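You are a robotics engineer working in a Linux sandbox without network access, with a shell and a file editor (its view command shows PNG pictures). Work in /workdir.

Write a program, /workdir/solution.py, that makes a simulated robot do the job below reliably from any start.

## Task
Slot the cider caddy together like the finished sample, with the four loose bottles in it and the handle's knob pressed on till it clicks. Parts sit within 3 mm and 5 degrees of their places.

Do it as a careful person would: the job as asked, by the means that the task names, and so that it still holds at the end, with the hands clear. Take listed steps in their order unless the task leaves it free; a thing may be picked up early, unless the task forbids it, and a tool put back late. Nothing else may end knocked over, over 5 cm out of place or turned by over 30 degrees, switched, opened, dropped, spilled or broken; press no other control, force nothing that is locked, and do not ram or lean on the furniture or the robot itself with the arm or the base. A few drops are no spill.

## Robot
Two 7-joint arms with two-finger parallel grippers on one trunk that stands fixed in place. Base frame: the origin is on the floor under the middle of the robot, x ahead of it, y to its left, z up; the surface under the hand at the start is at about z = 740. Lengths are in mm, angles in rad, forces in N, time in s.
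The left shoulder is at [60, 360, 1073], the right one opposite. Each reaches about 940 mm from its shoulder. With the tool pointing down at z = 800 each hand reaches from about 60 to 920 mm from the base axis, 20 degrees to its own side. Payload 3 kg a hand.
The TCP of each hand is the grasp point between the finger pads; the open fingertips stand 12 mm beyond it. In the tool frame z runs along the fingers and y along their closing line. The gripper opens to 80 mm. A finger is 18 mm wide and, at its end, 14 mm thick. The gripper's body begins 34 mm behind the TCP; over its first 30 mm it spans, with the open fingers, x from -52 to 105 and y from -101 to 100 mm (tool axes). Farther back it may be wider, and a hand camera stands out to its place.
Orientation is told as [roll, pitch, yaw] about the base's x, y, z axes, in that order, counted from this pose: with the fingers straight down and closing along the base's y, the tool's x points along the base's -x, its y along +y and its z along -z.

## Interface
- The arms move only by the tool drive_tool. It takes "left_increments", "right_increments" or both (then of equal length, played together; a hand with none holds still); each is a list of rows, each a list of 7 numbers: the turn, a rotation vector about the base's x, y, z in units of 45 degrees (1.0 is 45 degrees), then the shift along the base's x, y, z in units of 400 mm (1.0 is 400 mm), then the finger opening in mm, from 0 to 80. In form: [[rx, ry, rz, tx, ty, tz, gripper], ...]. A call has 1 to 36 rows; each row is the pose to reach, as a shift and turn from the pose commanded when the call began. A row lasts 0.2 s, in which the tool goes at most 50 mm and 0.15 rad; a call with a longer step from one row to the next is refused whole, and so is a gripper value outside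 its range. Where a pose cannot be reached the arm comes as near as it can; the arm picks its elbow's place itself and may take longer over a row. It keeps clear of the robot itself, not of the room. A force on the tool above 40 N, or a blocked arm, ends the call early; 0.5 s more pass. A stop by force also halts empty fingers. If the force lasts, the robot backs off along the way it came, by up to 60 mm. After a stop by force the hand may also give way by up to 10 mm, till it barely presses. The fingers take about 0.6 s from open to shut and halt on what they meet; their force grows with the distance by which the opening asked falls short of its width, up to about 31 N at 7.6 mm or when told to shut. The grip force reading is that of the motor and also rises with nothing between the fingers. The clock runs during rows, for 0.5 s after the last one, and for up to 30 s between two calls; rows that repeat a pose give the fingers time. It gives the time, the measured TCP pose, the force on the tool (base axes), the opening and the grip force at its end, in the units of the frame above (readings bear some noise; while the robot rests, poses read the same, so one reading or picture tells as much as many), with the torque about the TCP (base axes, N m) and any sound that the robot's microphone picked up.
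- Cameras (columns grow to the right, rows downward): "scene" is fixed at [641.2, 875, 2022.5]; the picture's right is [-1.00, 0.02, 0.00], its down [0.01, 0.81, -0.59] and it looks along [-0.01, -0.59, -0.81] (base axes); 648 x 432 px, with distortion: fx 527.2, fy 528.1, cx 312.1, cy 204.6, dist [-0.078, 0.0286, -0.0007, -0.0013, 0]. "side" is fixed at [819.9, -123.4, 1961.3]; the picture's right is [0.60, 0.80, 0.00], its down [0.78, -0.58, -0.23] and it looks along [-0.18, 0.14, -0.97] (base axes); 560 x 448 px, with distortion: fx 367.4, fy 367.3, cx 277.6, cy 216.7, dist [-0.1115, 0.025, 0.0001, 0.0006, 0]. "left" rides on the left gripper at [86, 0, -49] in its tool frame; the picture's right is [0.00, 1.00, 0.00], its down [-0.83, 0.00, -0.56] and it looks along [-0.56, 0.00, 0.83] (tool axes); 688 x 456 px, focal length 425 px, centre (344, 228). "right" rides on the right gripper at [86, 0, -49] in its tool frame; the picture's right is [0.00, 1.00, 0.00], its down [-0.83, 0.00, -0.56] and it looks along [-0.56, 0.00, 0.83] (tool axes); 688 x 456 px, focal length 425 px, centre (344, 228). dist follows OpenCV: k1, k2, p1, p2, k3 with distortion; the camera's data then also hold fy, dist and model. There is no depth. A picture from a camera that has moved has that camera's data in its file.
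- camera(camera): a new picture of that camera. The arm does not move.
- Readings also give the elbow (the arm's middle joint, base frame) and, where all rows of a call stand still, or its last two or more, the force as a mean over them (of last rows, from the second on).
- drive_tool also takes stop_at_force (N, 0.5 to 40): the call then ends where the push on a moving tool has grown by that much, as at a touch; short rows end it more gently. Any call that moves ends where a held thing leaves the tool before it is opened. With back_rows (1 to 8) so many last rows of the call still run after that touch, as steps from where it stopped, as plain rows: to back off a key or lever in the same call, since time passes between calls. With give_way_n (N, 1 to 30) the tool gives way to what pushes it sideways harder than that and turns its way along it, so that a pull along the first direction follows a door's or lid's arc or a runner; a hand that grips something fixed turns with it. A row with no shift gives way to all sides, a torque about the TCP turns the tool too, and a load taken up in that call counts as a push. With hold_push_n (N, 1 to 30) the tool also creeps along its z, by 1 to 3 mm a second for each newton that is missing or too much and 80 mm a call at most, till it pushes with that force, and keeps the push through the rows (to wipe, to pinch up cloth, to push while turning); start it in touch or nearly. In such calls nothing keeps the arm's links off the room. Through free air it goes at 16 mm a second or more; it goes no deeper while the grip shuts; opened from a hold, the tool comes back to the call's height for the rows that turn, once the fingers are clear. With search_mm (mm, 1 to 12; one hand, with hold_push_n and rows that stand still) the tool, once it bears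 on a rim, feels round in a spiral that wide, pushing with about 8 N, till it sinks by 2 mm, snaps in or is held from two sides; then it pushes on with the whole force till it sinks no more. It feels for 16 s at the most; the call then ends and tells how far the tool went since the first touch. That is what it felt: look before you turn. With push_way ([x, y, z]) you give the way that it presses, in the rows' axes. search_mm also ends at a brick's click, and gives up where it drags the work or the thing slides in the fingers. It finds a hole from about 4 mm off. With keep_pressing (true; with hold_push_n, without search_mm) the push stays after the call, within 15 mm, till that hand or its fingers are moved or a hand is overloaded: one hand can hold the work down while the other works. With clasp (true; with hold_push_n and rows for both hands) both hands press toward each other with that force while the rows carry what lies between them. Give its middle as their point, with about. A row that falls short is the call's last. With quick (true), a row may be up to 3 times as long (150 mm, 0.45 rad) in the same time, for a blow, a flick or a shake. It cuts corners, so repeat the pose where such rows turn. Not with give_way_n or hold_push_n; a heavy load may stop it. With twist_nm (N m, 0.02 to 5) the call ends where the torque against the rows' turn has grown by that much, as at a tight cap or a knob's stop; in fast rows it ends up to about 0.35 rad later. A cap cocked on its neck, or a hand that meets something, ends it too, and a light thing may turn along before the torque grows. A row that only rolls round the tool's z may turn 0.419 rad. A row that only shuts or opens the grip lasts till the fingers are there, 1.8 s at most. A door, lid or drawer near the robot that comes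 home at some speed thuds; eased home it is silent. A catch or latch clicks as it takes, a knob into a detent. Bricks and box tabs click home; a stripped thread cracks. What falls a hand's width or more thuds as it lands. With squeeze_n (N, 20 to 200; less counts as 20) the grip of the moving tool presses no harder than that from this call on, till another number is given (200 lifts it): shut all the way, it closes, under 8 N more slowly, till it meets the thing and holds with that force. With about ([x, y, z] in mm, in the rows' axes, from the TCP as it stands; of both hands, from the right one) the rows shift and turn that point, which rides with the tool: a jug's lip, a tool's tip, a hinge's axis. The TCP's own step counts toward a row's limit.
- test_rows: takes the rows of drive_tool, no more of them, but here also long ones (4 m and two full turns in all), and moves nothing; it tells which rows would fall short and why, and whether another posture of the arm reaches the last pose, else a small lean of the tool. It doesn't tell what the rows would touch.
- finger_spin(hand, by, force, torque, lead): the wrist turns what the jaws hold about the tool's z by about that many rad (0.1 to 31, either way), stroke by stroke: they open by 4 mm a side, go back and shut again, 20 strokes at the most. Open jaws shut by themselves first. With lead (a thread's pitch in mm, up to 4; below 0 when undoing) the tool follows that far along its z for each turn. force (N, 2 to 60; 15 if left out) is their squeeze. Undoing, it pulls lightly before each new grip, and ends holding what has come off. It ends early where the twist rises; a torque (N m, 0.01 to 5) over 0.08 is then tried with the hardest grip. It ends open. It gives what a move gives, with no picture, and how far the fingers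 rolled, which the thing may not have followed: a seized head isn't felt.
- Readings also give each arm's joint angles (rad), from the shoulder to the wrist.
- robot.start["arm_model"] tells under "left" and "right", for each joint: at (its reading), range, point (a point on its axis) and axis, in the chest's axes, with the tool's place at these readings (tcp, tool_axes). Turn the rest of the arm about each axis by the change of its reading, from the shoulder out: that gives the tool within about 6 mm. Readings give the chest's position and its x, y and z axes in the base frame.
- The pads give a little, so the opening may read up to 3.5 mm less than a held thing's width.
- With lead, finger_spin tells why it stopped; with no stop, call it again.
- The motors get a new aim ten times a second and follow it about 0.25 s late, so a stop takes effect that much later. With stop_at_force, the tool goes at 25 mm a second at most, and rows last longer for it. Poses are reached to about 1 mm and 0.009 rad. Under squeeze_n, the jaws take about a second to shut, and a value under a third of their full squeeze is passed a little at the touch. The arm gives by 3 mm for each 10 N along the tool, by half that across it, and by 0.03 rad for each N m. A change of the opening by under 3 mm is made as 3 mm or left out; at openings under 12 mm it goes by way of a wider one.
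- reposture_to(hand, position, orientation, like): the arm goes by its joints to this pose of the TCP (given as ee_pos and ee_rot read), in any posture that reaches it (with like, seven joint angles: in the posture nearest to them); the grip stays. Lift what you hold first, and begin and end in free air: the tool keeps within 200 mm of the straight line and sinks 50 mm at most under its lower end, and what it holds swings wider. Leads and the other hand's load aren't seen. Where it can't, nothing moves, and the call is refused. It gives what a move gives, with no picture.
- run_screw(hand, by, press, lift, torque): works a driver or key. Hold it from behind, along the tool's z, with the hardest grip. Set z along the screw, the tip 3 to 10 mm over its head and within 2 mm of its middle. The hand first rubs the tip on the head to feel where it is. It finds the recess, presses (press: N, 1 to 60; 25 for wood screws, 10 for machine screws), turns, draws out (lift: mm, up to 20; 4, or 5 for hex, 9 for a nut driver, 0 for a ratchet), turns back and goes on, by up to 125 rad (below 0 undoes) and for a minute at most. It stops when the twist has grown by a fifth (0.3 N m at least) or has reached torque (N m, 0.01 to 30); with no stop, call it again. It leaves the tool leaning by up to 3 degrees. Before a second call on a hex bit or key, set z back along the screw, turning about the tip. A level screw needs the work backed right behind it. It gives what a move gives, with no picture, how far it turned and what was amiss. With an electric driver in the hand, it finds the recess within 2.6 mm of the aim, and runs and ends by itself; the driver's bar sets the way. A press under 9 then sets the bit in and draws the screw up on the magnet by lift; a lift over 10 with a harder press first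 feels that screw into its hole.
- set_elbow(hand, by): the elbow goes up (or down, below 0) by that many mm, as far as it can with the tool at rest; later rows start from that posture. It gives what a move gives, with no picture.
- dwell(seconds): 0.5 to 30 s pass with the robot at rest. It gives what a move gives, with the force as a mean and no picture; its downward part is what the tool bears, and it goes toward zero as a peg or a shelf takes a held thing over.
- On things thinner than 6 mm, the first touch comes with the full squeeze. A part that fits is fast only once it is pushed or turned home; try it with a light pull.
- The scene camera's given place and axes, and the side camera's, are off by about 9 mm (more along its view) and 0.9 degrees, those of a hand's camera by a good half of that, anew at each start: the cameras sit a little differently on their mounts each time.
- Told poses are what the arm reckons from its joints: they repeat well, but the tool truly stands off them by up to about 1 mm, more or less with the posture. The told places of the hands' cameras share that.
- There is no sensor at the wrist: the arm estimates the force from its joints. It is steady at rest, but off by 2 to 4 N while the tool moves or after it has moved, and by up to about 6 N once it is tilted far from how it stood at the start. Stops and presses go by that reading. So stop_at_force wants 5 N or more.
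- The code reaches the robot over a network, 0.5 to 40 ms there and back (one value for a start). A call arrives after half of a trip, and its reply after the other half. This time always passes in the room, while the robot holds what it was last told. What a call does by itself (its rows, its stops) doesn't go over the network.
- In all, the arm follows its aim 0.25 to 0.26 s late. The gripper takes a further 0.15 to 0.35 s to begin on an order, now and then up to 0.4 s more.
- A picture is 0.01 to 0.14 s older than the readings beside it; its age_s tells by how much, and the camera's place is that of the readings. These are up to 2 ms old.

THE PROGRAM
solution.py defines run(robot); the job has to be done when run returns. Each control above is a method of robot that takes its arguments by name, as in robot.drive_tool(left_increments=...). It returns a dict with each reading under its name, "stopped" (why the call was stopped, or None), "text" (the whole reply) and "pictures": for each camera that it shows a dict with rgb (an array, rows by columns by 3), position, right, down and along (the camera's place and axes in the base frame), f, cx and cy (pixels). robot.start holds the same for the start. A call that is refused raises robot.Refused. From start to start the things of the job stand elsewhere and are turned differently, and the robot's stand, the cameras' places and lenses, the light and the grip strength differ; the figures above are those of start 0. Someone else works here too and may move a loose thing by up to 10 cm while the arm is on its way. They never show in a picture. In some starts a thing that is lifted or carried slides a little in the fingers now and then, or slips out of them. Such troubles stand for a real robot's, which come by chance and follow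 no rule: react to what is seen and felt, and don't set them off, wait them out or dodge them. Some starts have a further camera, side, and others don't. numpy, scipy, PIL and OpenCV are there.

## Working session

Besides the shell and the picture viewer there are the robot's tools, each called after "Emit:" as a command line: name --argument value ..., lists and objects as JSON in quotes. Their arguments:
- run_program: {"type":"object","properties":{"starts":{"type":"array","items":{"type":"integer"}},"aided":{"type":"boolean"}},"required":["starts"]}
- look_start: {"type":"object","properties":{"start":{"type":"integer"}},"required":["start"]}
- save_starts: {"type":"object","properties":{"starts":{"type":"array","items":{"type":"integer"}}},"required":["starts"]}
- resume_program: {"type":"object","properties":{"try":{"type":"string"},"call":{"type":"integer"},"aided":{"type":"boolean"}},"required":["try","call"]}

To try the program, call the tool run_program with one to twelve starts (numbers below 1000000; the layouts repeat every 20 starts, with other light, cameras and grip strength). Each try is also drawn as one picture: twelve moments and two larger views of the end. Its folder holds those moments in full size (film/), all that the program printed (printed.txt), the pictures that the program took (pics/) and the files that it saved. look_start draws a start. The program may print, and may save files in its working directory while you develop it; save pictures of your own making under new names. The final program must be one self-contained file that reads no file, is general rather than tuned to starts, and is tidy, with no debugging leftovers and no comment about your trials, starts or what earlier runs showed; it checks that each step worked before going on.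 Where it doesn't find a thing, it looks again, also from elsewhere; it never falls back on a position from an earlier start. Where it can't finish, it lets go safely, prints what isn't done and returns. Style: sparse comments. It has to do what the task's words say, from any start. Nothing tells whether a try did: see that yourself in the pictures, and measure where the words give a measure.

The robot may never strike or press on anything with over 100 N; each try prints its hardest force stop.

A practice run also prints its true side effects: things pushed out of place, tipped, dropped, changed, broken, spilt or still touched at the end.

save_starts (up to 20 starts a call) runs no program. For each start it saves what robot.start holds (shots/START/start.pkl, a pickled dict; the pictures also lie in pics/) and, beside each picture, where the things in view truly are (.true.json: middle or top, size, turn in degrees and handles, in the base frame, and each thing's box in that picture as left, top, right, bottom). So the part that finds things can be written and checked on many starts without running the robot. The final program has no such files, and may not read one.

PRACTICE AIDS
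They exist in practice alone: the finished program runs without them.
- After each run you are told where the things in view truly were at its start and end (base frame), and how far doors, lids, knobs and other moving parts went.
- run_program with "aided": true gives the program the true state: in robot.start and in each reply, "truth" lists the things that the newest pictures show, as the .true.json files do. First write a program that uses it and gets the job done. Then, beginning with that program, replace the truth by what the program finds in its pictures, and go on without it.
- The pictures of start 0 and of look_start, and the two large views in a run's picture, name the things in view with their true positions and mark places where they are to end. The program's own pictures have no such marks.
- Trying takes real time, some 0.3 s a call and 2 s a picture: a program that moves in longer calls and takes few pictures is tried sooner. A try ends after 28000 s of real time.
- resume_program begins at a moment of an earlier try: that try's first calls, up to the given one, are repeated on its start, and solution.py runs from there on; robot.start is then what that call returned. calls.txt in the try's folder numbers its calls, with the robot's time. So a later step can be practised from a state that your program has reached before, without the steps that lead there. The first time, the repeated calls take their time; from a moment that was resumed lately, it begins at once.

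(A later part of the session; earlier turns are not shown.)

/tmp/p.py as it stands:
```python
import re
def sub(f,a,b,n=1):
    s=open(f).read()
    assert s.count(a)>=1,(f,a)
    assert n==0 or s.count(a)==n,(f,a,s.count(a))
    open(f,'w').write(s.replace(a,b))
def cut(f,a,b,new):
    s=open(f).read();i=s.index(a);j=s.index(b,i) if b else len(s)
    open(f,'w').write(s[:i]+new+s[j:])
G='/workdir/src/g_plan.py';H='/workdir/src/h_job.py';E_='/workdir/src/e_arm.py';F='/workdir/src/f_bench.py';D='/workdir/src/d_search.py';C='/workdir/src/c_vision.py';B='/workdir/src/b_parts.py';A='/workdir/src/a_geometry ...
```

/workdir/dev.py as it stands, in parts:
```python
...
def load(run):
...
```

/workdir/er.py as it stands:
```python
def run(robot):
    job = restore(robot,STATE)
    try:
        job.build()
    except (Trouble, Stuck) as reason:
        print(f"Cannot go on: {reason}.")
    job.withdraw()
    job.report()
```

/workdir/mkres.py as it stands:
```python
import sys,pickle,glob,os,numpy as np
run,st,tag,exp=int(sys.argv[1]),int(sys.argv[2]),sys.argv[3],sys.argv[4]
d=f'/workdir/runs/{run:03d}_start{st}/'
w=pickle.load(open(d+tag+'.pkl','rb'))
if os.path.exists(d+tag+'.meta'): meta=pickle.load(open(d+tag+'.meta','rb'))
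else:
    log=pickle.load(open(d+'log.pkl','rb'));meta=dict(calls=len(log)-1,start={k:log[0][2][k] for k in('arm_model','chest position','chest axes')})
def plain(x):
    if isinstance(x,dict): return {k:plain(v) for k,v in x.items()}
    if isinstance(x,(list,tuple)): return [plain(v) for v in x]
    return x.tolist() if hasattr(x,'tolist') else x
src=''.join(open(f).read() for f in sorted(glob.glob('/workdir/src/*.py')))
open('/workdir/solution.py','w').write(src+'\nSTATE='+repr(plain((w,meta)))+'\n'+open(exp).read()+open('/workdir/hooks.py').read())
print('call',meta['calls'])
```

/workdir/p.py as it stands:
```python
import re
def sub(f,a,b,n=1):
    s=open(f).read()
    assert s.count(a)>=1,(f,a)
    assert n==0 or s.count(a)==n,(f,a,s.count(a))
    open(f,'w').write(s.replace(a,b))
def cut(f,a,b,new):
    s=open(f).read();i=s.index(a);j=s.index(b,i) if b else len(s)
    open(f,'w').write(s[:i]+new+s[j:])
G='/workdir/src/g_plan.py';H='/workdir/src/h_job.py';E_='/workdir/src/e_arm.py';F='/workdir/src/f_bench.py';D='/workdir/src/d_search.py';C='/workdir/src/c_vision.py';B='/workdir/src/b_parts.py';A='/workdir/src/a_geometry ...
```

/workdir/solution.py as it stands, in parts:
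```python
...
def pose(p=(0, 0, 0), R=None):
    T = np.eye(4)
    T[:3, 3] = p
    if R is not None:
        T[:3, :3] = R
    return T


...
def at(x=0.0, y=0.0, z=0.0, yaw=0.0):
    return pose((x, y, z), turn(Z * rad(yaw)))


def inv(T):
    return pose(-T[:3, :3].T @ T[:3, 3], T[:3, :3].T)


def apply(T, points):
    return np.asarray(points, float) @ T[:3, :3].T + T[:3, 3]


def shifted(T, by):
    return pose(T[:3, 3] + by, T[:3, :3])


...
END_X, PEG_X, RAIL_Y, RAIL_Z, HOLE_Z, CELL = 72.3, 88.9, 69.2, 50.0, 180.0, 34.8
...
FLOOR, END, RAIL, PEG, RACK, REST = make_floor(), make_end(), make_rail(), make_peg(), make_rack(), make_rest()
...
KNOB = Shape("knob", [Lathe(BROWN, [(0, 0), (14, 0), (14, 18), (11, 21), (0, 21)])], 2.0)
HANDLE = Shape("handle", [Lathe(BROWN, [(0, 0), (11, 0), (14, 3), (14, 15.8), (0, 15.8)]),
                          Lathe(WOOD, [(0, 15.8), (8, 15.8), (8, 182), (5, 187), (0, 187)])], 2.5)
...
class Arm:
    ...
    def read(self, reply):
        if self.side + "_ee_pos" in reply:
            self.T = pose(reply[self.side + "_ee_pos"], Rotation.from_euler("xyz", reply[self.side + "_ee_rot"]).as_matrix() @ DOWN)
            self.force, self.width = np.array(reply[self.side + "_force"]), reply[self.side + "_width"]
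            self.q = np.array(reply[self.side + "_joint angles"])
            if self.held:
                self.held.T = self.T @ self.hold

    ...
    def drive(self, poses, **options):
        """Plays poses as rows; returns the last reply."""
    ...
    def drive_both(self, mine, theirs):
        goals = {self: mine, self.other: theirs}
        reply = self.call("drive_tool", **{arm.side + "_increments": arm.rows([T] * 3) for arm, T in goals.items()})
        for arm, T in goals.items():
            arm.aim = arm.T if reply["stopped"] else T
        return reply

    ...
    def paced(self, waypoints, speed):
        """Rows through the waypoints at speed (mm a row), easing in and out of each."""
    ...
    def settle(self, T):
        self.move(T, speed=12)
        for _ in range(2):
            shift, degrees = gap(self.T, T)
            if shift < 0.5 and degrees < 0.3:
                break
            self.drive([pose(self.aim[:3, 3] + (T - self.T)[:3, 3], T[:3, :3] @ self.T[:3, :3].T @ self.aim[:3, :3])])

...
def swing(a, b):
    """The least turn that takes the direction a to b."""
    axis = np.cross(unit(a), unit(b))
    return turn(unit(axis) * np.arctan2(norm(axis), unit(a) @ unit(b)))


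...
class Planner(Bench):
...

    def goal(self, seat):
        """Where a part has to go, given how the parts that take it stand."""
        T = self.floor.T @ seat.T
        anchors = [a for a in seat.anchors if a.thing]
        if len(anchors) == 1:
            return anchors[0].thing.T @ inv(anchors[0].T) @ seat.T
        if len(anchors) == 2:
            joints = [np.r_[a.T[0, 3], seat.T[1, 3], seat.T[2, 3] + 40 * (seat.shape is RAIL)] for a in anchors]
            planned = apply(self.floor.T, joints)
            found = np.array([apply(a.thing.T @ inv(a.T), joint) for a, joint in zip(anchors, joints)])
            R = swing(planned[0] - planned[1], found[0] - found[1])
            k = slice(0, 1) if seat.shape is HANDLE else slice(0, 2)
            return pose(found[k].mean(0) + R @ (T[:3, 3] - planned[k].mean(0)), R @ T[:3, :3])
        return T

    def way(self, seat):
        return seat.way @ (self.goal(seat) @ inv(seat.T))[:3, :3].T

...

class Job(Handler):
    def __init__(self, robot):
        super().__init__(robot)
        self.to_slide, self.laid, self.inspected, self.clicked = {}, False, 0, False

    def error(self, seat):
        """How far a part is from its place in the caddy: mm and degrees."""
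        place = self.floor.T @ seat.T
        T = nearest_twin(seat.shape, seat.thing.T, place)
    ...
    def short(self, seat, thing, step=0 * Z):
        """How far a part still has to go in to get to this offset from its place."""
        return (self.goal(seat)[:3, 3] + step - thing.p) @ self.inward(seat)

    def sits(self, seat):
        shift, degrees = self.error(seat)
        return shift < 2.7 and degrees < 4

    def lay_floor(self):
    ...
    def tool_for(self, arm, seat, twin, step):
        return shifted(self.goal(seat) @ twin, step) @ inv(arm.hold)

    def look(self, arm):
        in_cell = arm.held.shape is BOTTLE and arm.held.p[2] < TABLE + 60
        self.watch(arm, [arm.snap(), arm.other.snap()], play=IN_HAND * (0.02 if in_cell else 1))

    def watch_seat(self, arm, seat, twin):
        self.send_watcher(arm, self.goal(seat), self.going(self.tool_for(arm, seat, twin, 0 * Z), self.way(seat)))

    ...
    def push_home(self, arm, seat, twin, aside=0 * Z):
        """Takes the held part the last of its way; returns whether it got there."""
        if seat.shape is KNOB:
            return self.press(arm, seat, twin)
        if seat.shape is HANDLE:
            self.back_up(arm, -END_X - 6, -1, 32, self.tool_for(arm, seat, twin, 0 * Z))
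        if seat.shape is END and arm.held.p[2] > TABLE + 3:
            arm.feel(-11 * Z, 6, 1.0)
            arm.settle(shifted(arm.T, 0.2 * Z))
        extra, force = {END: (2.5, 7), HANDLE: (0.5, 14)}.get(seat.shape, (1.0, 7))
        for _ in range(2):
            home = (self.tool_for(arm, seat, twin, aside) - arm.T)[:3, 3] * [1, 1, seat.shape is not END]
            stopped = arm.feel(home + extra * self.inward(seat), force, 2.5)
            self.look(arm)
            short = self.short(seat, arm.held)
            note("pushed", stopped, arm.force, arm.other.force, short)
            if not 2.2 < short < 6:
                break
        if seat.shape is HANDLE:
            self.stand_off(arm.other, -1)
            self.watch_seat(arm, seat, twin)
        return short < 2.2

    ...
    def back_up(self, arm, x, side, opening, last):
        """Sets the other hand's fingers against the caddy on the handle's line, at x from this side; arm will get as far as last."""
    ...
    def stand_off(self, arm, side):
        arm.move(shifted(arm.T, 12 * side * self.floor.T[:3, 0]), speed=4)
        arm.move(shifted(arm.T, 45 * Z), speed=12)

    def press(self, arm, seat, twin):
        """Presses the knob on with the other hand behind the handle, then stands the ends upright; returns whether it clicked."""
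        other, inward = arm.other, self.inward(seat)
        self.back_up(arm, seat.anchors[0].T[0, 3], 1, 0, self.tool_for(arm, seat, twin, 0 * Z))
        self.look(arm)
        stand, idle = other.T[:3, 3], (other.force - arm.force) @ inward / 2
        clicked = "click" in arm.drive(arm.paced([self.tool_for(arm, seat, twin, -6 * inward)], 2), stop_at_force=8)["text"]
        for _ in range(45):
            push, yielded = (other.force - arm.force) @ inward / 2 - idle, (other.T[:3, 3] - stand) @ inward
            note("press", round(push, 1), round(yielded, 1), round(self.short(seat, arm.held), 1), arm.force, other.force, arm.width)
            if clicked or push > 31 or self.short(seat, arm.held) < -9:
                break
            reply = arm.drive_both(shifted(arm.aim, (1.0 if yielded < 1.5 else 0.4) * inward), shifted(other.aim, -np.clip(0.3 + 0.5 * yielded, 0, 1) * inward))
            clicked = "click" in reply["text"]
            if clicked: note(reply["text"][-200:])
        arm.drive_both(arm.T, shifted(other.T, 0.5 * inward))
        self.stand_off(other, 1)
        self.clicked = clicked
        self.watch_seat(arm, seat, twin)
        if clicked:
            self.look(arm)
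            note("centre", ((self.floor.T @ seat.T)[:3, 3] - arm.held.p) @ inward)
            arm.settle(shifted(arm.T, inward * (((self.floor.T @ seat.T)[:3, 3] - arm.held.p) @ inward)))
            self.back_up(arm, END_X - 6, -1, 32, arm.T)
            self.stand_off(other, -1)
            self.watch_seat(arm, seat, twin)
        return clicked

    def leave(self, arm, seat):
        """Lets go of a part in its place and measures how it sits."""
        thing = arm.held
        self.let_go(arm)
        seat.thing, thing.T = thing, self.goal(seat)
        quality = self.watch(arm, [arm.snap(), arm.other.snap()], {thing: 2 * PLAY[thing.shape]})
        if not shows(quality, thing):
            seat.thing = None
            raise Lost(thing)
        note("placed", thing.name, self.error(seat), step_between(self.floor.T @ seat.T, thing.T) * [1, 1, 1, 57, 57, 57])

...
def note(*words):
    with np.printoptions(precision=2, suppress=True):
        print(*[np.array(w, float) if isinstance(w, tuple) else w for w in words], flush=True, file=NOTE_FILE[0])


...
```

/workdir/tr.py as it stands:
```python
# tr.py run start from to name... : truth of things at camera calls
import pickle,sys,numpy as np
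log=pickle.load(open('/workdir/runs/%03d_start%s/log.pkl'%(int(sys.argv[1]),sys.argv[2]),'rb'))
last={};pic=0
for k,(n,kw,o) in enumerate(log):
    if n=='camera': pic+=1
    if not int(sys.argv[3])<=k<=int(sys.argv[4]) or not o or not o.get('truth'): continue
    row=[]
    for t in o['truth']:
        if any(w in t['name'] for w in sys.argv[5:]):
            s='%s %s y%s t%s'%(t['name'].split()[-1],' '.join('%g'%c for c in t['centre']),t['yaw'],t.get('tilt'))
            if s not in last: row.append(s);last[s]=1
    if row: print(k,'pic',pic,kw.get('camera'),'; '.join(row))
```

```bash
cd /workdir && python3 - <<'EOF'
import pickle
log=pickle.load(open('runs/018_start1/log.pkl','rb'))
print(log[313][2]['text'])
EOF
python3 te.py 18 1 42 90 95 99 101 103 106 109 130 144 179 240 250 255 258 262 270 280 290 312 313 315 330 401| sed 's/bott([^)]*) t.//g;s/peg([^)]*) t.//g'; python3 tr.py 18 1 60 401 "caddy floor"; grep "^watch" runs/018_start1/notes.txt | sed -n '6,16p' | cut -c1-150
```

```text
time_s: 1671.8
left_ee_pos: [609.3, 208.2, 924.8]
left_ee_rot: [-0.003, 0.007, -1.742]
left_force: [3.0, 18.9, 0.9]
left_mean force: [3.13, 18.82, 1.01]
left_ft_torque: [-0.09, 0.11, 0.11]
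left_width: 0.0
left_gripper_force: 27.0
left_joint angles: [0.724, 0.291, -0.463, 2.129, 0.178, 0.763, -1.593]
left_elbow: [205.0, 281.0, 1355.0]
right_ee_pos: [577.0, 12.1, 922.1]
right_ee_rot: [0.007, -1.182, 1.395]
right_force: [-9.6, -17.2, 7.2]
right_mean force: [-9.67, -17.24, 7.19]
right_ft_torque: [-0.04, -0.24, -0.23]
right_width: 26.9
right_gripper_force: 34.2
right_joint angles: [0.771, 0.422, -0.33, 2.131, 1.925, 0.997, -2.463]
right_elbow: [222.0, -239.1, 1329.0]
left joints allow a turn about the tool's z of: [2.094, -4.189]
right joints allow a turn about the tool's z of: [4.538, -1.222]
chest position: [-0.4, -0.0, 1073.0]
chest axes: [[1.0, 0.0, 0.0003], [0.0, 1.0, 0.0], [-0.0003, 0.0, 1.0]]
heard: snap
42 end(-0.1 -0.5 -0.2) t0 end(-0.7 -0.7 -0.2) t0 rail(0.0 -0.1 0.0) t0 rail(0.2 -0.8 0.0) t0 divi(-1.0 -0.2 0.0) t0 divi(-1.0 -0.2 0.0) t0      
90 end(-0.1 -0.5 -0.2) t0 end(-0.7 -0.7 -0.2) t0 rail(0.0 -0.1 0.0) t0 rail(0.2 -0.8 0.0) t0 divi(-1.0 -0.2 0.0) t0 divi(-1.0 -0.2 0.0) t0      
95 end(-2.3 0.2 -0.2) t2 end(-0.9 0.3 -0.2) t0 rail(-1.0 -0.3 0.0) t0 rail(-1.0 -0.0 0.0) t0 divi(-1.0 -0.2 0.0) t0 divi(-1.0 -0.2 0.0) t0       hand(1.2 0.3 0.0) t0
99 end(-2.3 0.2 -0.2) t2 end(-0.9 0.3 -0.2) t0 rail(-1.0 -0.3 0.0) t0 rail(-1.0 -0.0 0.0) t0 divi(-1.0 -0.2 0.0) t0 divi(-1.0 -0.2 0.0) t0       hand(-4.9 0.3 0.0) t0
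101 end(-2.3 0.2 -0.2) t2 end(-0.9 0.3 -0.2) t0 rail(-1.0 -0.3 0.0) t0 rail(-2.0 -0.2 0.0) t0 divi(-1.0 -0.2 0.0) t0 divi(-1.0 -0.2 0.0) t0       hand(-4.9 0.3 0.0) t0
103 end(-3.2 -0.0 -0.2) t2 end(-0.9 0.3 -0.2) t0 rail(-1.0 -0.3 0.0) t0 rail(-2.0 -0.2 0.0) t0 divi(-1.0 -0.2 0.0) t0 divi(-1.0 -0.2 0.0) t0       hand(-4.9 0.3 0.0) t0
106 end(-3.2 -0.0 -0.2) t2 end(-0.9 0.3 -0.2) t0 rail(-1.0 -0.3 0.0) t0 rail(-2.0 -0.2 0.0) t0 divi(-1.0 -0.2 0.0) t0 divi(-1.0 -0.2 0.0) t0       hand(-4.9 0.3 -1.0) t0
109 end(-3.2 -0.0 -0.2) t2 end(-0.9 0.3 -0.2) t0 rail(-1.0 -0.3 0.0) t0 rail(-2.0 -0.2 0.0) t0 divi(-1.0 -0.2 0.0) t0 divi(-1.0 -0.2 0.0) t0       hand(-4.9 0.3 -1.0) t0
130 end(-3.2 -0.0 -0.2) t2 end(-0.9 0.3 -0.2) t0 rail(-1.0 -0.3 0.0) t0 rail(-2.0 -0.2 0.0) t0 divi(-1.0 -0.2 0.0) t0 divi(-1.0 -0.2 0.0) t0       hand(-5.9 0.1 -1.0) t0
144 end(-4.2 -0.2 -0.2) t4 end(-1.8 0.1 -0.2) t0 rail(-2.0 -0.5 0.0) t0 rail(-3.0 -0.4 0.0) t0 divi(-1.0 -0.2 0.0) t0 divi(-1.0 -0.2 0.0) t0       hand(-7.1 0.9 -1.0) t0
179 end(-4.2 -0.2 -0.2) t4 end(-0.9 0.3 -0.2) t0 rail(-1.0 -0.3 0.0) t0 rail(-2.0 -0.2 0.0) t0 divi(-1.0 -0.2 0.0) t0 divi(0.0 0.0 0.0) t0       hand(-7.9 -0.2 -1.0) t0
240 end(-4.2 -0.2 -0.2) t4 end(-0.9 0.3 -0.2) t0 rail(-1.0 -0.3 0.0) t0 rail(-2.0 -0.2 0.0) t0 divi(-1.0 -0.2 0.0) t0 divi(0.0 0.0 0.0) t0       hand(-7.9 -0.2 -1.0) t0
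250 end(0.9 -0.3 -0.2) t1 end(3.2 0.0 -0.2) t3 rail(2.0 0.2 0.0) t0 rail(1.0 0.3 0.0) t0 divi(0.0 0.0 0.0) t0 divi(0.0 0.0 0.0) t0       hand(-0.8 0.0 0.0) t1 knob(-9.6 -0.1 -1.0) t0
255 end(1.8 -0.1 -0.2) t0 end(5.2 0.4 -0.2) t3 rail(3.1 -0.6 0.0) t0 rail(2.1 -0.5 0.0) t0 divi(1.2 -0.8 0.0) t0 divi(0.0 0.0 0.0) t1       hand(2.3 -0.5 -1.0) t0 knob(-6.5 -0.6 -1.0) t0
258 end(0.9 -0.3 -0.2) t1 end(4.2 0.2 -0.2) t3 rail(2.0 0.2 0.0) t0 rail(2.1 -0.5 0.0) t0 divi(1.2 -0.8 0.0) t0 divi(0.0 0.0 0.0) t1       hand(0.2 0.2 0.0) t0 knob(-1.5 0.3 -1.0) t1
262 end(1.8 -0.1 -0.2) t0 end(5.2 0.4 -0.2) t3 rail(3.1 -0.6 0.0) t0 rail(2.1 -0.5 0.0) t0 divi(1.2 -0.8 0.0) t0 divi(0.0 0.0 0.0) t1       hand(2.3 -0.5 0.0) t0 knob(0.6 -0.3 -1.0) t1
270 end(1.8 -0.1 -0.2) t0 end(5.2 0.4 -0.2) t3 rail(3.1 -0.6 0.0) t0 rail(2.1 -0.5 0.0) t0 divi(1.2 -0.8 0.0) t0 divi(1.0 0.2 0.0) t1       hand(3.3 -0.3 -1.0) t0 knob(1.8 -1.1 -1.0) t1
280 end(-3.2 -0.0 -0.2) t3 end(-0.9 0.3 -0.2) t0 rail(-1.0 -0.3 0.0) t0 rail(-2.0 -0.2 0.0) t0 divi(1.2 -0.8 0.0) t0 divi(0.0 0.0 0.0) t0       hand(-6.9 -0.1 -1.0) t0 knob(1.8 -1.1 -1.0) t1
290 end(-3.2 -0.0 -0.2) t3 end(-0.9 0.3 -0.2) t0 rail(-1.0 -0.3 0.0) t0 rail(-2.0 -0.2 0.0) t0 divi(1.2 -0.8 0.0) t0 divi(0.0 0.0 0.0) t0       hand(-6.9 -0.1 -1.0) t0 knob(1.8 -1.1 -1.0) t1
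312 end(1.7 0.9 -0.2) t0 end(3.2 0.0 -0.2) t2 rail(2.0 0.2 0.0) t0 rail(2.0 0.5 0.0) t0 divi(0.0 0.0 0.0) t0 divi(-0.2 1.0 0.0) t0       hand(1.3 -0.6 0.0) t0 knob(-0.0 -2.5 -1.0) t0
313 end(1.7 0.9 -0.2) t0 end(3.4 -1.0 -0.2) t2 rail(2.0 0.2 0.0) t0 rail(2.0 0.5 0.0) t0 divi(0.0 0.0 0.0) t0 divi(-0.2 1.0 0.0) t0       hand(1.3 -0.6 0.0) t0 knob(1.0 -2.3 0.0) t0
315 end(0.7 0.7 -0.2) t1 end(3.2 0.0 -0.2) t2 rail(2.0 0.2 0.0) t0 rail(1.0 0.3 0.0) t0 divi(0.0 0.0 0.0) t0 divi(-0.2 1.0 0.0) t0       hand(0.2 0.2 0.0) t0 knob(-0.2 -1.5 -1.0) t0
330 end(-0.5 1.5 -0.2) t1 end(0.3 -0.5 -0.2) t0 rail(0.0 -0.1 0.0) t0 rail(1.0 0.3 0.0) t0 divi(-3.1 0.5 0.0) t0 divi(-2.1 0.6 0.0) t1       hand(-1.8 -0.2 -1.0) t0 knob(-2.2 -1.8 -1.0) t0
401 end(-0.5 1.5 -0.2) t1 end(0.3 -0.5 -0.2) t0 rail(0.0 -0.1 0.0) t0 rail(1.0 0.3 0.0) t0 divi(-3.1 0.5 0.0) t0 divi(-2.1 0.6 0.0) t1       hand(-1.8 -0.2 -1.0) t0 knob(-2.2 -1.8 -1.0) t0
60 pic 16 None floor 591 106 754 y-100.0 t0
173 pic 48 None floor 591 105 754 y-100.0 t0
311 pic 74 None floor 592 105 754 y-100.0 t0
320 pic 74 None floor 591 95 754 y-100.0 t0
watch 0.85 floor 0.52/119 [-0.6 -0.7  0.1 -0.   0.   0.2] handle 0.94/192 [-0.1  0.4 -0.3  0.   0.3  0. ]
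watch 0.86 floor 0.58/133 [-0.3 -0.4  0.1 -0.  -0.  -0. ] handle 0.94/171 [ 0.1  0.1  0.1 -0.2  0.4  0. ]
watch 0.91 floor 0.95/108 [ 0.3  0.3  0.2  0.1  0.  -0.1] handle 1.00/11 [-0.1  0.  -0.2 -0.1 -0.3  0. ]
watch 0.91 floor 0.96/112 [ 0.3 -0.1  0.3  0.1 -0.1  0. ] handle 0.44/39 [ 0.2 -0.   0.4  0.1 -0.1 -0. ]
watch 0.91 floor 0.96/112 [ 0.3 -0.1  0.3  0.1 -0.1  0. ] handle 0.85/41 [ 0.4  0.   0.8  0.4 -0.  -0. ]
watch 0.90 floor 0.88/112 [-0.1  0.   0.4  0.  -0.   0. ] handle 0.70/43 [-0.  -0.  -0.1  0.   0.  -0. ]
watch 0.85 floor 0.64/85 [ 0.3 -0.  -0.  -0.  -0.   0. ] handle 0.80/203 [-0.1  0.5 -0.5 -0.1 -0.1 -0. ]
watch 0.89 floor 0.89/57 [-0.1  0.   0.1 -0.  -0.1 -0. ] handle 0.93/139 [ 0.2  0.4  0.3 -0.1  0.5 -0. ]
watch 0.90 floor 0.92/112 [-0.2  0.1  0.2  0.  -0.   0. ] handle 0.84/37 [-0.2  0.1 -0.2  0.3  0.2  0. ]
watch 0.91 floor 0.93/109 [ 0.3  0.1  0.3  0.  -0.  -0. ] handle 0.72/47 [ 0.2  0.1  0.2  0.  -0.2 -0. ]
watch 0.85 floor 0.60/85 [-0.2 -0.4  0.1  0.  -0.  -0.1] handle 0.80/202 [ 0.1 -0.3 -0.7 -0.1  0.1  0. ]
```

```bash
cd /workdir
cat > q.py <<'EOF'
from p import *
cut(G,"    def goal(self, seat):","    def way(self",'''    def goal(self, seat):
        """Where a part has to go, given how the parts that take it stand; along the handle these sway, so there the floor counts."""
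        nominal = T = self.floor.T @ seat.T
        anchors = [a for a in seat.anchors if a.thing]
        if len(anchors) == 1:
            T = anchors[0].thing.T @ inv(anchors[0].T) @ seat.T
        if len(anchors) == 2:
            joints = [np.r_[a.T[0, 3], seat.T[1, 3], seat.T[2, 3] + 40 * (seat.shape is RAIL)] for a in anchors]
            planned = apply(self.floor.T, joints)
            found = np.array([apply(a.thing.T @ inv(a.T), joint) for a, joint in zip(anchors, joints)])
            R = swing(planned[0] - planned[1], found[0] - found[1])
            T = pose(found.mean(0) + R @ (T[:3, 3] - planned.mean(0)), R @ T[:3, :3])
        return T @ at(z=apply(inv(T), nominal[:3, 3])[2]) if seat.shape in (HANDLE, KNOB) else T

''')
cut(H,"    def press(","    def leave(",'''    def squeeze(self, arm, seat):
        """Brings both hands together along the handle, a little at a time, till the knob clicks or the push is too hard."""
        other, inward = arm.other, self.inward(seat)
        line, stand, idle = arm.T[:3, 3], other.T[:3, 3], (other.force - arm.force) @ inward / 2
        for _ in range(70):
            push, yielded = (other.force - arm.force) @ inward / 2 - idle, (other.T[:3, 3] - stand) @ inward
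            astray = np.cross(inward, np.cross(arm.T[:3, 3] - line, inward))
            note("press", round(push, 1), round(yielded, 1), round(self.short(seat, arm.held), 1), astray, arm.force, other.force, arm.width)
            if push > 32 or self.short(seat, arm.held) < -9:
                break
            reply = arm.drive_both(shifted(arm.aim, (1.0 if yielded < 1 else 0.4) * inward - 0.5 * astray),
                                   shifted(other.aim, -np.clip(0.5 * yielded + 0.3 * (push > 2), 0, 1) * inward))
            if clicked(reply):
                return True
        return False

    def press(self, arm, seat, twin):
        """Presses the knob on with the other hand behind the handle, then stands the ends upright; returns whether it clicked."""
        other, inward = arm.other, self.inward(seat)
        self.back_up(arm, seat.anchors[0].T[0, 3], 1, 0, self.tool_for(arm, seat, twin, 0 * Z))
        self.look(arm)
        reply = arm.drive(arm.paced([self.tool_for(arm, seat, twin, -5 * inward)], 2), stop_at_force=8)
        self.clicked = self.clicked or clicked(reply) or (self.short(seat, arm.held) < 9 and self.squeeze(arm, seat))
        arm.drive_both(arm.T, shifted(other.T, 0.5 * inward))
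        self.stand_off(other, 1)
        self.watch_seat(arm, seat, twin)
        if self.clicked:
            self.look(arm)
            note("centre", self.short(seat, arm.held))
            arm.settle(shifted(arm.T, self.short(seat, arm.held) * inward))
            self.back_up(arm, END_X - 6, -1, 32, arm.T)
            self.stand_off(other, -1)
            self.watch_seat(arm, seat, twin)
        return self.clicked

''')
sub(H,'''class Job(Handler):''','''def clicked(reply):
    return any(sound in str(reply.get("heard")) for sound in ("snap", "click"))


class Job(Handler):''')
sub(H,'''        return shift < 2.7 and degrees < 4
''','''        if seat.shape is END and any(s.thing for s in self.seats if s.shape is PEG):
            return True
        return shift < 2.7 and degrees < 4 and (seat.shape is not KNOB or self.clicked)
''')
sub(H,"HANDLE: (0.5, 14)","HANDLE: (0.0, 14)")
EOF
python3 q.py && python3 mkres.py 15 1 s24 er.py && python3 -c "import ast;ast.parse(open('solution.py').read())"
```

```text
call 817
```

Emit:
resume_program --try "015_start1" --call 817 --aided true

```text
start 1: the program ran to its end; ended at 1652 s after 312 calls; force stops 0; side effects: none; picture: runs/019_start1/film.png
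truly, at the start (base frame, mm): caddy floor middle [689.0, 175.0, 754.0], turned -91.0 degrees; caddy divider middle [722.0, 349.0, 778.0], turned -27.0 degrees; caddy divider middle [656.0, -102.0, 778.0], turned 14.0 degrees; caddy end middle [772.0, 447.0, 849.0], turned -27.0 degrees; locking peg middle [652.0, -305.0, 766.0], turned 25.0 degrees; caddy rail middle [747.0, 398.0, 773.0], turned -27.0 degrees; caddy end middle [682.0, -208.0, 849.0], turned 14.0 degrees; locking peg middle [646.0, 23.0, 766.0], turned -97.0 degrees; caddy rail middle [669.0, -155.0, 773.0], turned 14.0 degrees; pear cider bottle middle [809.0, 587.0, 806.0], turned 87.0 degrees; pear cider bottle middle [716.0, 594.0, 806.0], turned 49.0 degrees; pear cider bottle middle [732.0, -361.0, 806.0], turned -143.0 degrees; pear cider bottle middle [812.0, -73.0, 806.0], turned -110.0 degrees; caddy handle middle [482.0, 370.0, 764.0], turned 20.0 degrees; handle knob middle [451.0, 88.0, 751.0], turned -176.0 degrees; grooved holder middle [669.0, -155.0, 754.0], turned -76.0 degrees
truly, at the end (base frame, mm): caddy floor middle [591.0, 106.0, 754.0], turned -100.0 degrees; caddy divider middle [591.0, 105.0, 798.0], turned -100.0 degrees; caddy divider middle [591.0, 105.0, 798.0], turned -8.0 degrees; caddy end middle [604.0, 178.0, 841.0], turned -10.0 degrees; locking peg middle [576.0, 17.0, 770.0], turned -10.0 degrees; caddy rail middle [659.0, 94.0, 815.0], turned -100.0 degrees; caddy end middle [578.0, 35.0, 841.0], turned -10.0 degrees; locking peg middle [608.0, 194.0, 770.0], turned -10.0 degrees; caddy rail middle [523.0, 118.0, 815.0], turned 80.0 degrees; pear cider bottle middle [618.0, 65.0, 834.0], turned -86.0 degrees; pear cider bottle middle [564.0, 145.0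, 834.0], turned -85.0 degrees; pear cider bottle middle [551.0, 78.0, 834.0], turned -76.0 degrees; pear cider bottle middle [631.0, 134.0, 834.0], turned -22.0 degrees; caddy handle middle [592.0, 108.0, 919.0], turned -10.0 degrees; handle knob middle [576.0, 19.0, 919.0], turned -10.0 degrees; handle rest middle [483.0, 369.0, 752.0], turned -71.0 degrees
The knob clicked home.
```

```bash
cd /workdir; grep -v -E "^(watch|spot)" runs/019_start1/notes.txt | cut -c1-250 | head -70; python3 te.py 19 1
```

```text
--- step 1 call 817 pic 0 cpu 1
inspect lower divider 0.8/0.3 upper divider 0.5/2.2 end 0.6/0.2 end 0.3/0.2 peg 0.7/0.7 peg 0.8/0.8 rail 0.3/0.5 rail 1.2/1.0 bottle 4.2/1.4 bottle 1.7/1.2 bottle 1.6/1.4 bottle 0.5/0.8
correct bottle [4.22 1.41] 0.691814919487983
grip bottle 25.6 [-0.46  0.21  0.32 -0.    0.    0.  ]
pushed False [ 1.2 -0.7  0.8] [-0.2  1.6  0.1] -0.5948815904063195
placed bottle [1.19 0.11] [-1.02 -0.37  0.18  0.11 -0.04 -0.  ]
--- step 2 call 859 pic 12 cpu 8
inspect lower divider 1.3/0.2 upper divider 0.7/1.9 end 0.3/0.2 end 0.2/0.2 peg 1.0/0.2 peg 0.7/0.8 rail 0.4/0.1 rail 0.4/0.3 bottle 1.8/0.1 bottle 1.7/1.2 bottle 1.6/1.4 bottle 0.8/0.8
fill handle left 6.2 [-4.   0.   3.2] [ 1.  0. -0.]
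grip handle 26.6 [ 0.36 -0.09  0.01  0.    0.    0.  ]
backed up 0 12 [-0.34  0.38 -0.22  0.    0.   -0.  ]
pushed False [-0.1 -0.2  1.8] [-1.1  1.9  0.4] -0.5495583072293155
placed handle [0.97 0.12] [-0.16  0.69  0.64 -0.02  0.12 -0.01]
--- step 3 call 925 pic 30 cpu 16
shift knob [ 516. -260.  740.] 0.0 left 6.914381243214612
grip knob 26.6 [ 0.2  -0.67 -0.64 -0.   -0.    0.  ]
--- step 4 call 951 pic 36 cpu 21
fill knob right 6.5 [ 0.  0. 17.] [ 0.  0. -1.]
grip knob 26.9 [-0.21  0.18 -0.1  -0.   -0.   -0.  ]
backed up 180 12 [-0.26 -0.18  0.14 -0.    0.   -0.  ]
press 0.0 0.0 4.4 [0. 0. 0.] [-1.1 -0.3  0.4] [ 0.4  1.1 -0.2] 26.9
press -0.3 0.0 3.5 [-0.55  0.1  -0.  ] [-0.5  0.  -0.1] [ 0.2  1.  -0.2] 26.9
press -0.5 0.0 3.1 [ 0.37 -0.07 -0.  ] [-0.5  0.5 -0.1] [ 0.4  1.  -0.1] 26.9
press -0.3 0.0 2.1 [-0.1   0.02 -0.  ] [-0.6  0.1 -0.6] [ 0.2  1.  -0.2] 26.9
press -0.3 0.1 1.3 [-0.46  0.09 -0.1 ] [-1.   0.5  0. ] [ 0.3  1.4 -0.2] 26.9
press 1.3 0.5 0.7 [ 0.03 -0.01 -0.1 ] [-1.4 -0.9 -0.3] [ 0.4  3.1 -0.7] 26.9
press 3.0 1.0 0.1 [ 0.52 -0.1  -0.  ] [-2.2 -3.   0. ] [ 0.5  4.3 -0.9] 26.9
press 4.5 0.5 0.4 [ 0.38 -0.07 -0.  ] [-2.2 -4.3  0. ] [ 1.1  5.9 -0.3] 26.9
press 5.4 1.0 -0.0 [ 0.6  -0.11 -0.  ] [-2.9 -5.4  0.3] [ 1.1  6.5 -1. ] 26.9
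press 7.4 1.1 -0.3 [ 0.64 -0.12 -0.1 ] [-3.6 -7.6  0.9] [1.3 8.3 0.7] 26.9
press 9.5 0.9 -0.2 [ 0.57 -0.1  -0.2 ] [-4.2 -9.5  1.4] [ 1.9 10.4  0.6] 26.9
press 10.8 1.0 -0.3 [ 0.55 -0.1  -0.2 ] [ -4.2 -11.6   2.1] [ 3.3 10.7  0.2] 26.9
press 10.8 1.0 -0.2 [ 0.66 -0.12 -0.2 ] [ -4.2 -11.6   2. ] [ 3.3 10.7  0.2] 26.9
press 13.8 1.0 -0.4 [ 0.63 -0.12 -0.2 ] [ -4.5 -14.8   2.7] [ 4.9 13.2  1.1] 26.9
press 15.3 0.7 -0.3 [ 0.64 -0.12 -0.2 ] [ -4.2 -16.6   1.3] [ 4.  14.7  1.5] 26.6
  REPLY 195 ['heard snap']
centre 0.7015278839650799
backed up 180 12 [ 0.73  0.38  0.08 -0.   -0.01  0.01]
placed knob [0.51 0.23] [ 0.28 -0.09 -0.44  0.1  -0.2  -0.15]
--- step 5 call 1037 pic 56 cpu 31
inspect lower divider 3.6/0.3 upper divider 1.8/2.7 end 1.1/0.3 end 0.3/0.6 peg 0.7/0.6 peg 1.1/0.8 rail 0.7/0.4 rail 0.9/0.9 bottle 1.2/0.1 bottle 1.8/1.2 bottle 1.2/1.4 bottle 0.7/0.9 handle 1.5/0.2 knob 1.1/0.6
correct lower divider [3.61 0.3 ] 14
--- step 6 call 1054 pic 60 cpu 35
inspect lower divider 3.5/0.3 upper divider 1.6/2.8 end 1.1/0.3 end 0.3/0.5 peg 1.1/0.8 peg 1.2/0.9 rail 0.6/0.2 rail 0.8/0.8 bottle 1.7/0.1 bottle 1.9/1.2 bottle 1.0/1.3 bottle 0.9/0.9 handle 1.6/0.1 knob 1.0/0.6
correct lower divider [3.53 0.35] 14
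--- step 7 call 1070 pic 64 cpu 39
  REPLY 274 ['right hand out of reach, approached as far as the arm can row 1']
  REPLY 281 ['right hand out of reach, approached as far as the arm can row 1']
  raise no clear way for the right arm ['_adv', 'advance', 'inspect', 'glance', 'approach', 'travel']
  REPLY 288 ['right hand out of reach, approached as far as the arm can row 1']
  REPLY 295 ['right hand out of reach, approached as far as the arm can row 1']
  raise no clear way for the right arm ['_adv', 'advance', 'inspect', 'glance', 'approach', 'travel']
  REPLY 302 ['right hand out of reach, approached as far as the arm can row 1']
  REPLY 309 ['right hand out of reach, approached as far as the arm can row 1']
  raise no clear way for the right arm ['_adv', 'advance', 'inspect', 'glance', 'approach', 'travel']
  raise the right camera cannot get a view of the floor ['build', '_adv', 'advance', 'inspect', 'glance', 'approach']
inspect lower divider 2.9/0.4 upper divider 1.1/2.8 end 1.2/0.3 end 0.3/0.6 peg 1.1/0.9 peg 1.3/1.1 rail 0.6/0.2 rail 0.7/0.8 bottle 1.0/0.2 bottle 1.9/1.2 bottle 1.0/1.3 bottle 0.7/0.9 handle 1.9/0.1 knob 1.2/0.9
313 end(0.9 -0.3 -0.2) t0 end(0.1 0.5 -0.2) t1 rail(0.0 -0.1 0.0) t0 rail(-0.0 0.1 0.0) t0 divi(-1.0 -0.2 0.0) t0 divi(-1.0 -0.2 0.0) t0 peg(0.7 -1.5 1.0) t0 peg(-1.4 -0.7 1.0) t0 bott(-1.1 -1.4 0.0) t0 bott(-0.3 0.3 0.0) t0 bott(0.3 -0.3 0.0) t0 bott(-0.9 1.1 0.0) t0 hand(1.3 -0.6 -1.0) t0 knob(0.6 -0.3 -1.0) t0
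```

View /workdir/runs/019_start1/film.png

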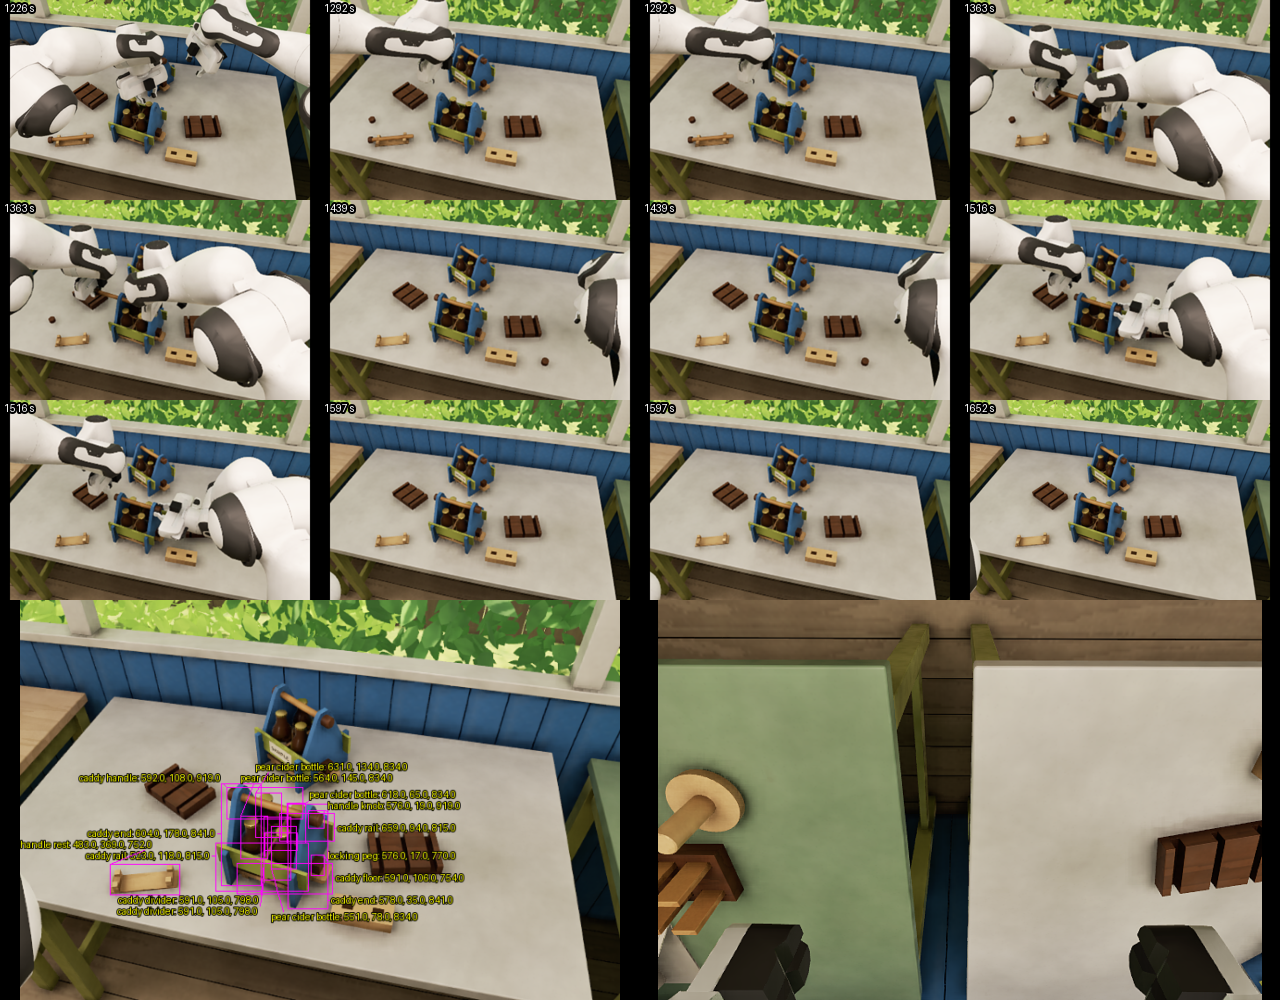

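```bash
cd /workdir && ls && wc -l src/*.py
```

```text
bexp.sh
dev.py
e1.py
e2.py
ek.py
er.py
ev.py
exp.py
exp_base.py
hooks.py
lab.pkl
lay.py
mkres.py
mkworlds.py
mock.py
mont.py
p.py
pics
q.py
rect.py
res.pkl
runs
shots
solution.py
src
start0
sum.sh
t.py
t1.py
t2.py
t2b.py
t2c.py
t3.py
t4.py
t5.py
t6.py
tc.py
te.py
tl.py
tr.py
v
worlds
worlds.txt
   240 src/a_geometry.py
    70 src/b_parts.py
    26 src/c0_colour.py
   227 src/c_vision.py
    83 src/d_search.py
   349 src/e_arm.py
   156 src/f_bench.py
   373 src/g_plan.py
   564 src/h_job.py
     8 src/z_note.py
  2096 total
```

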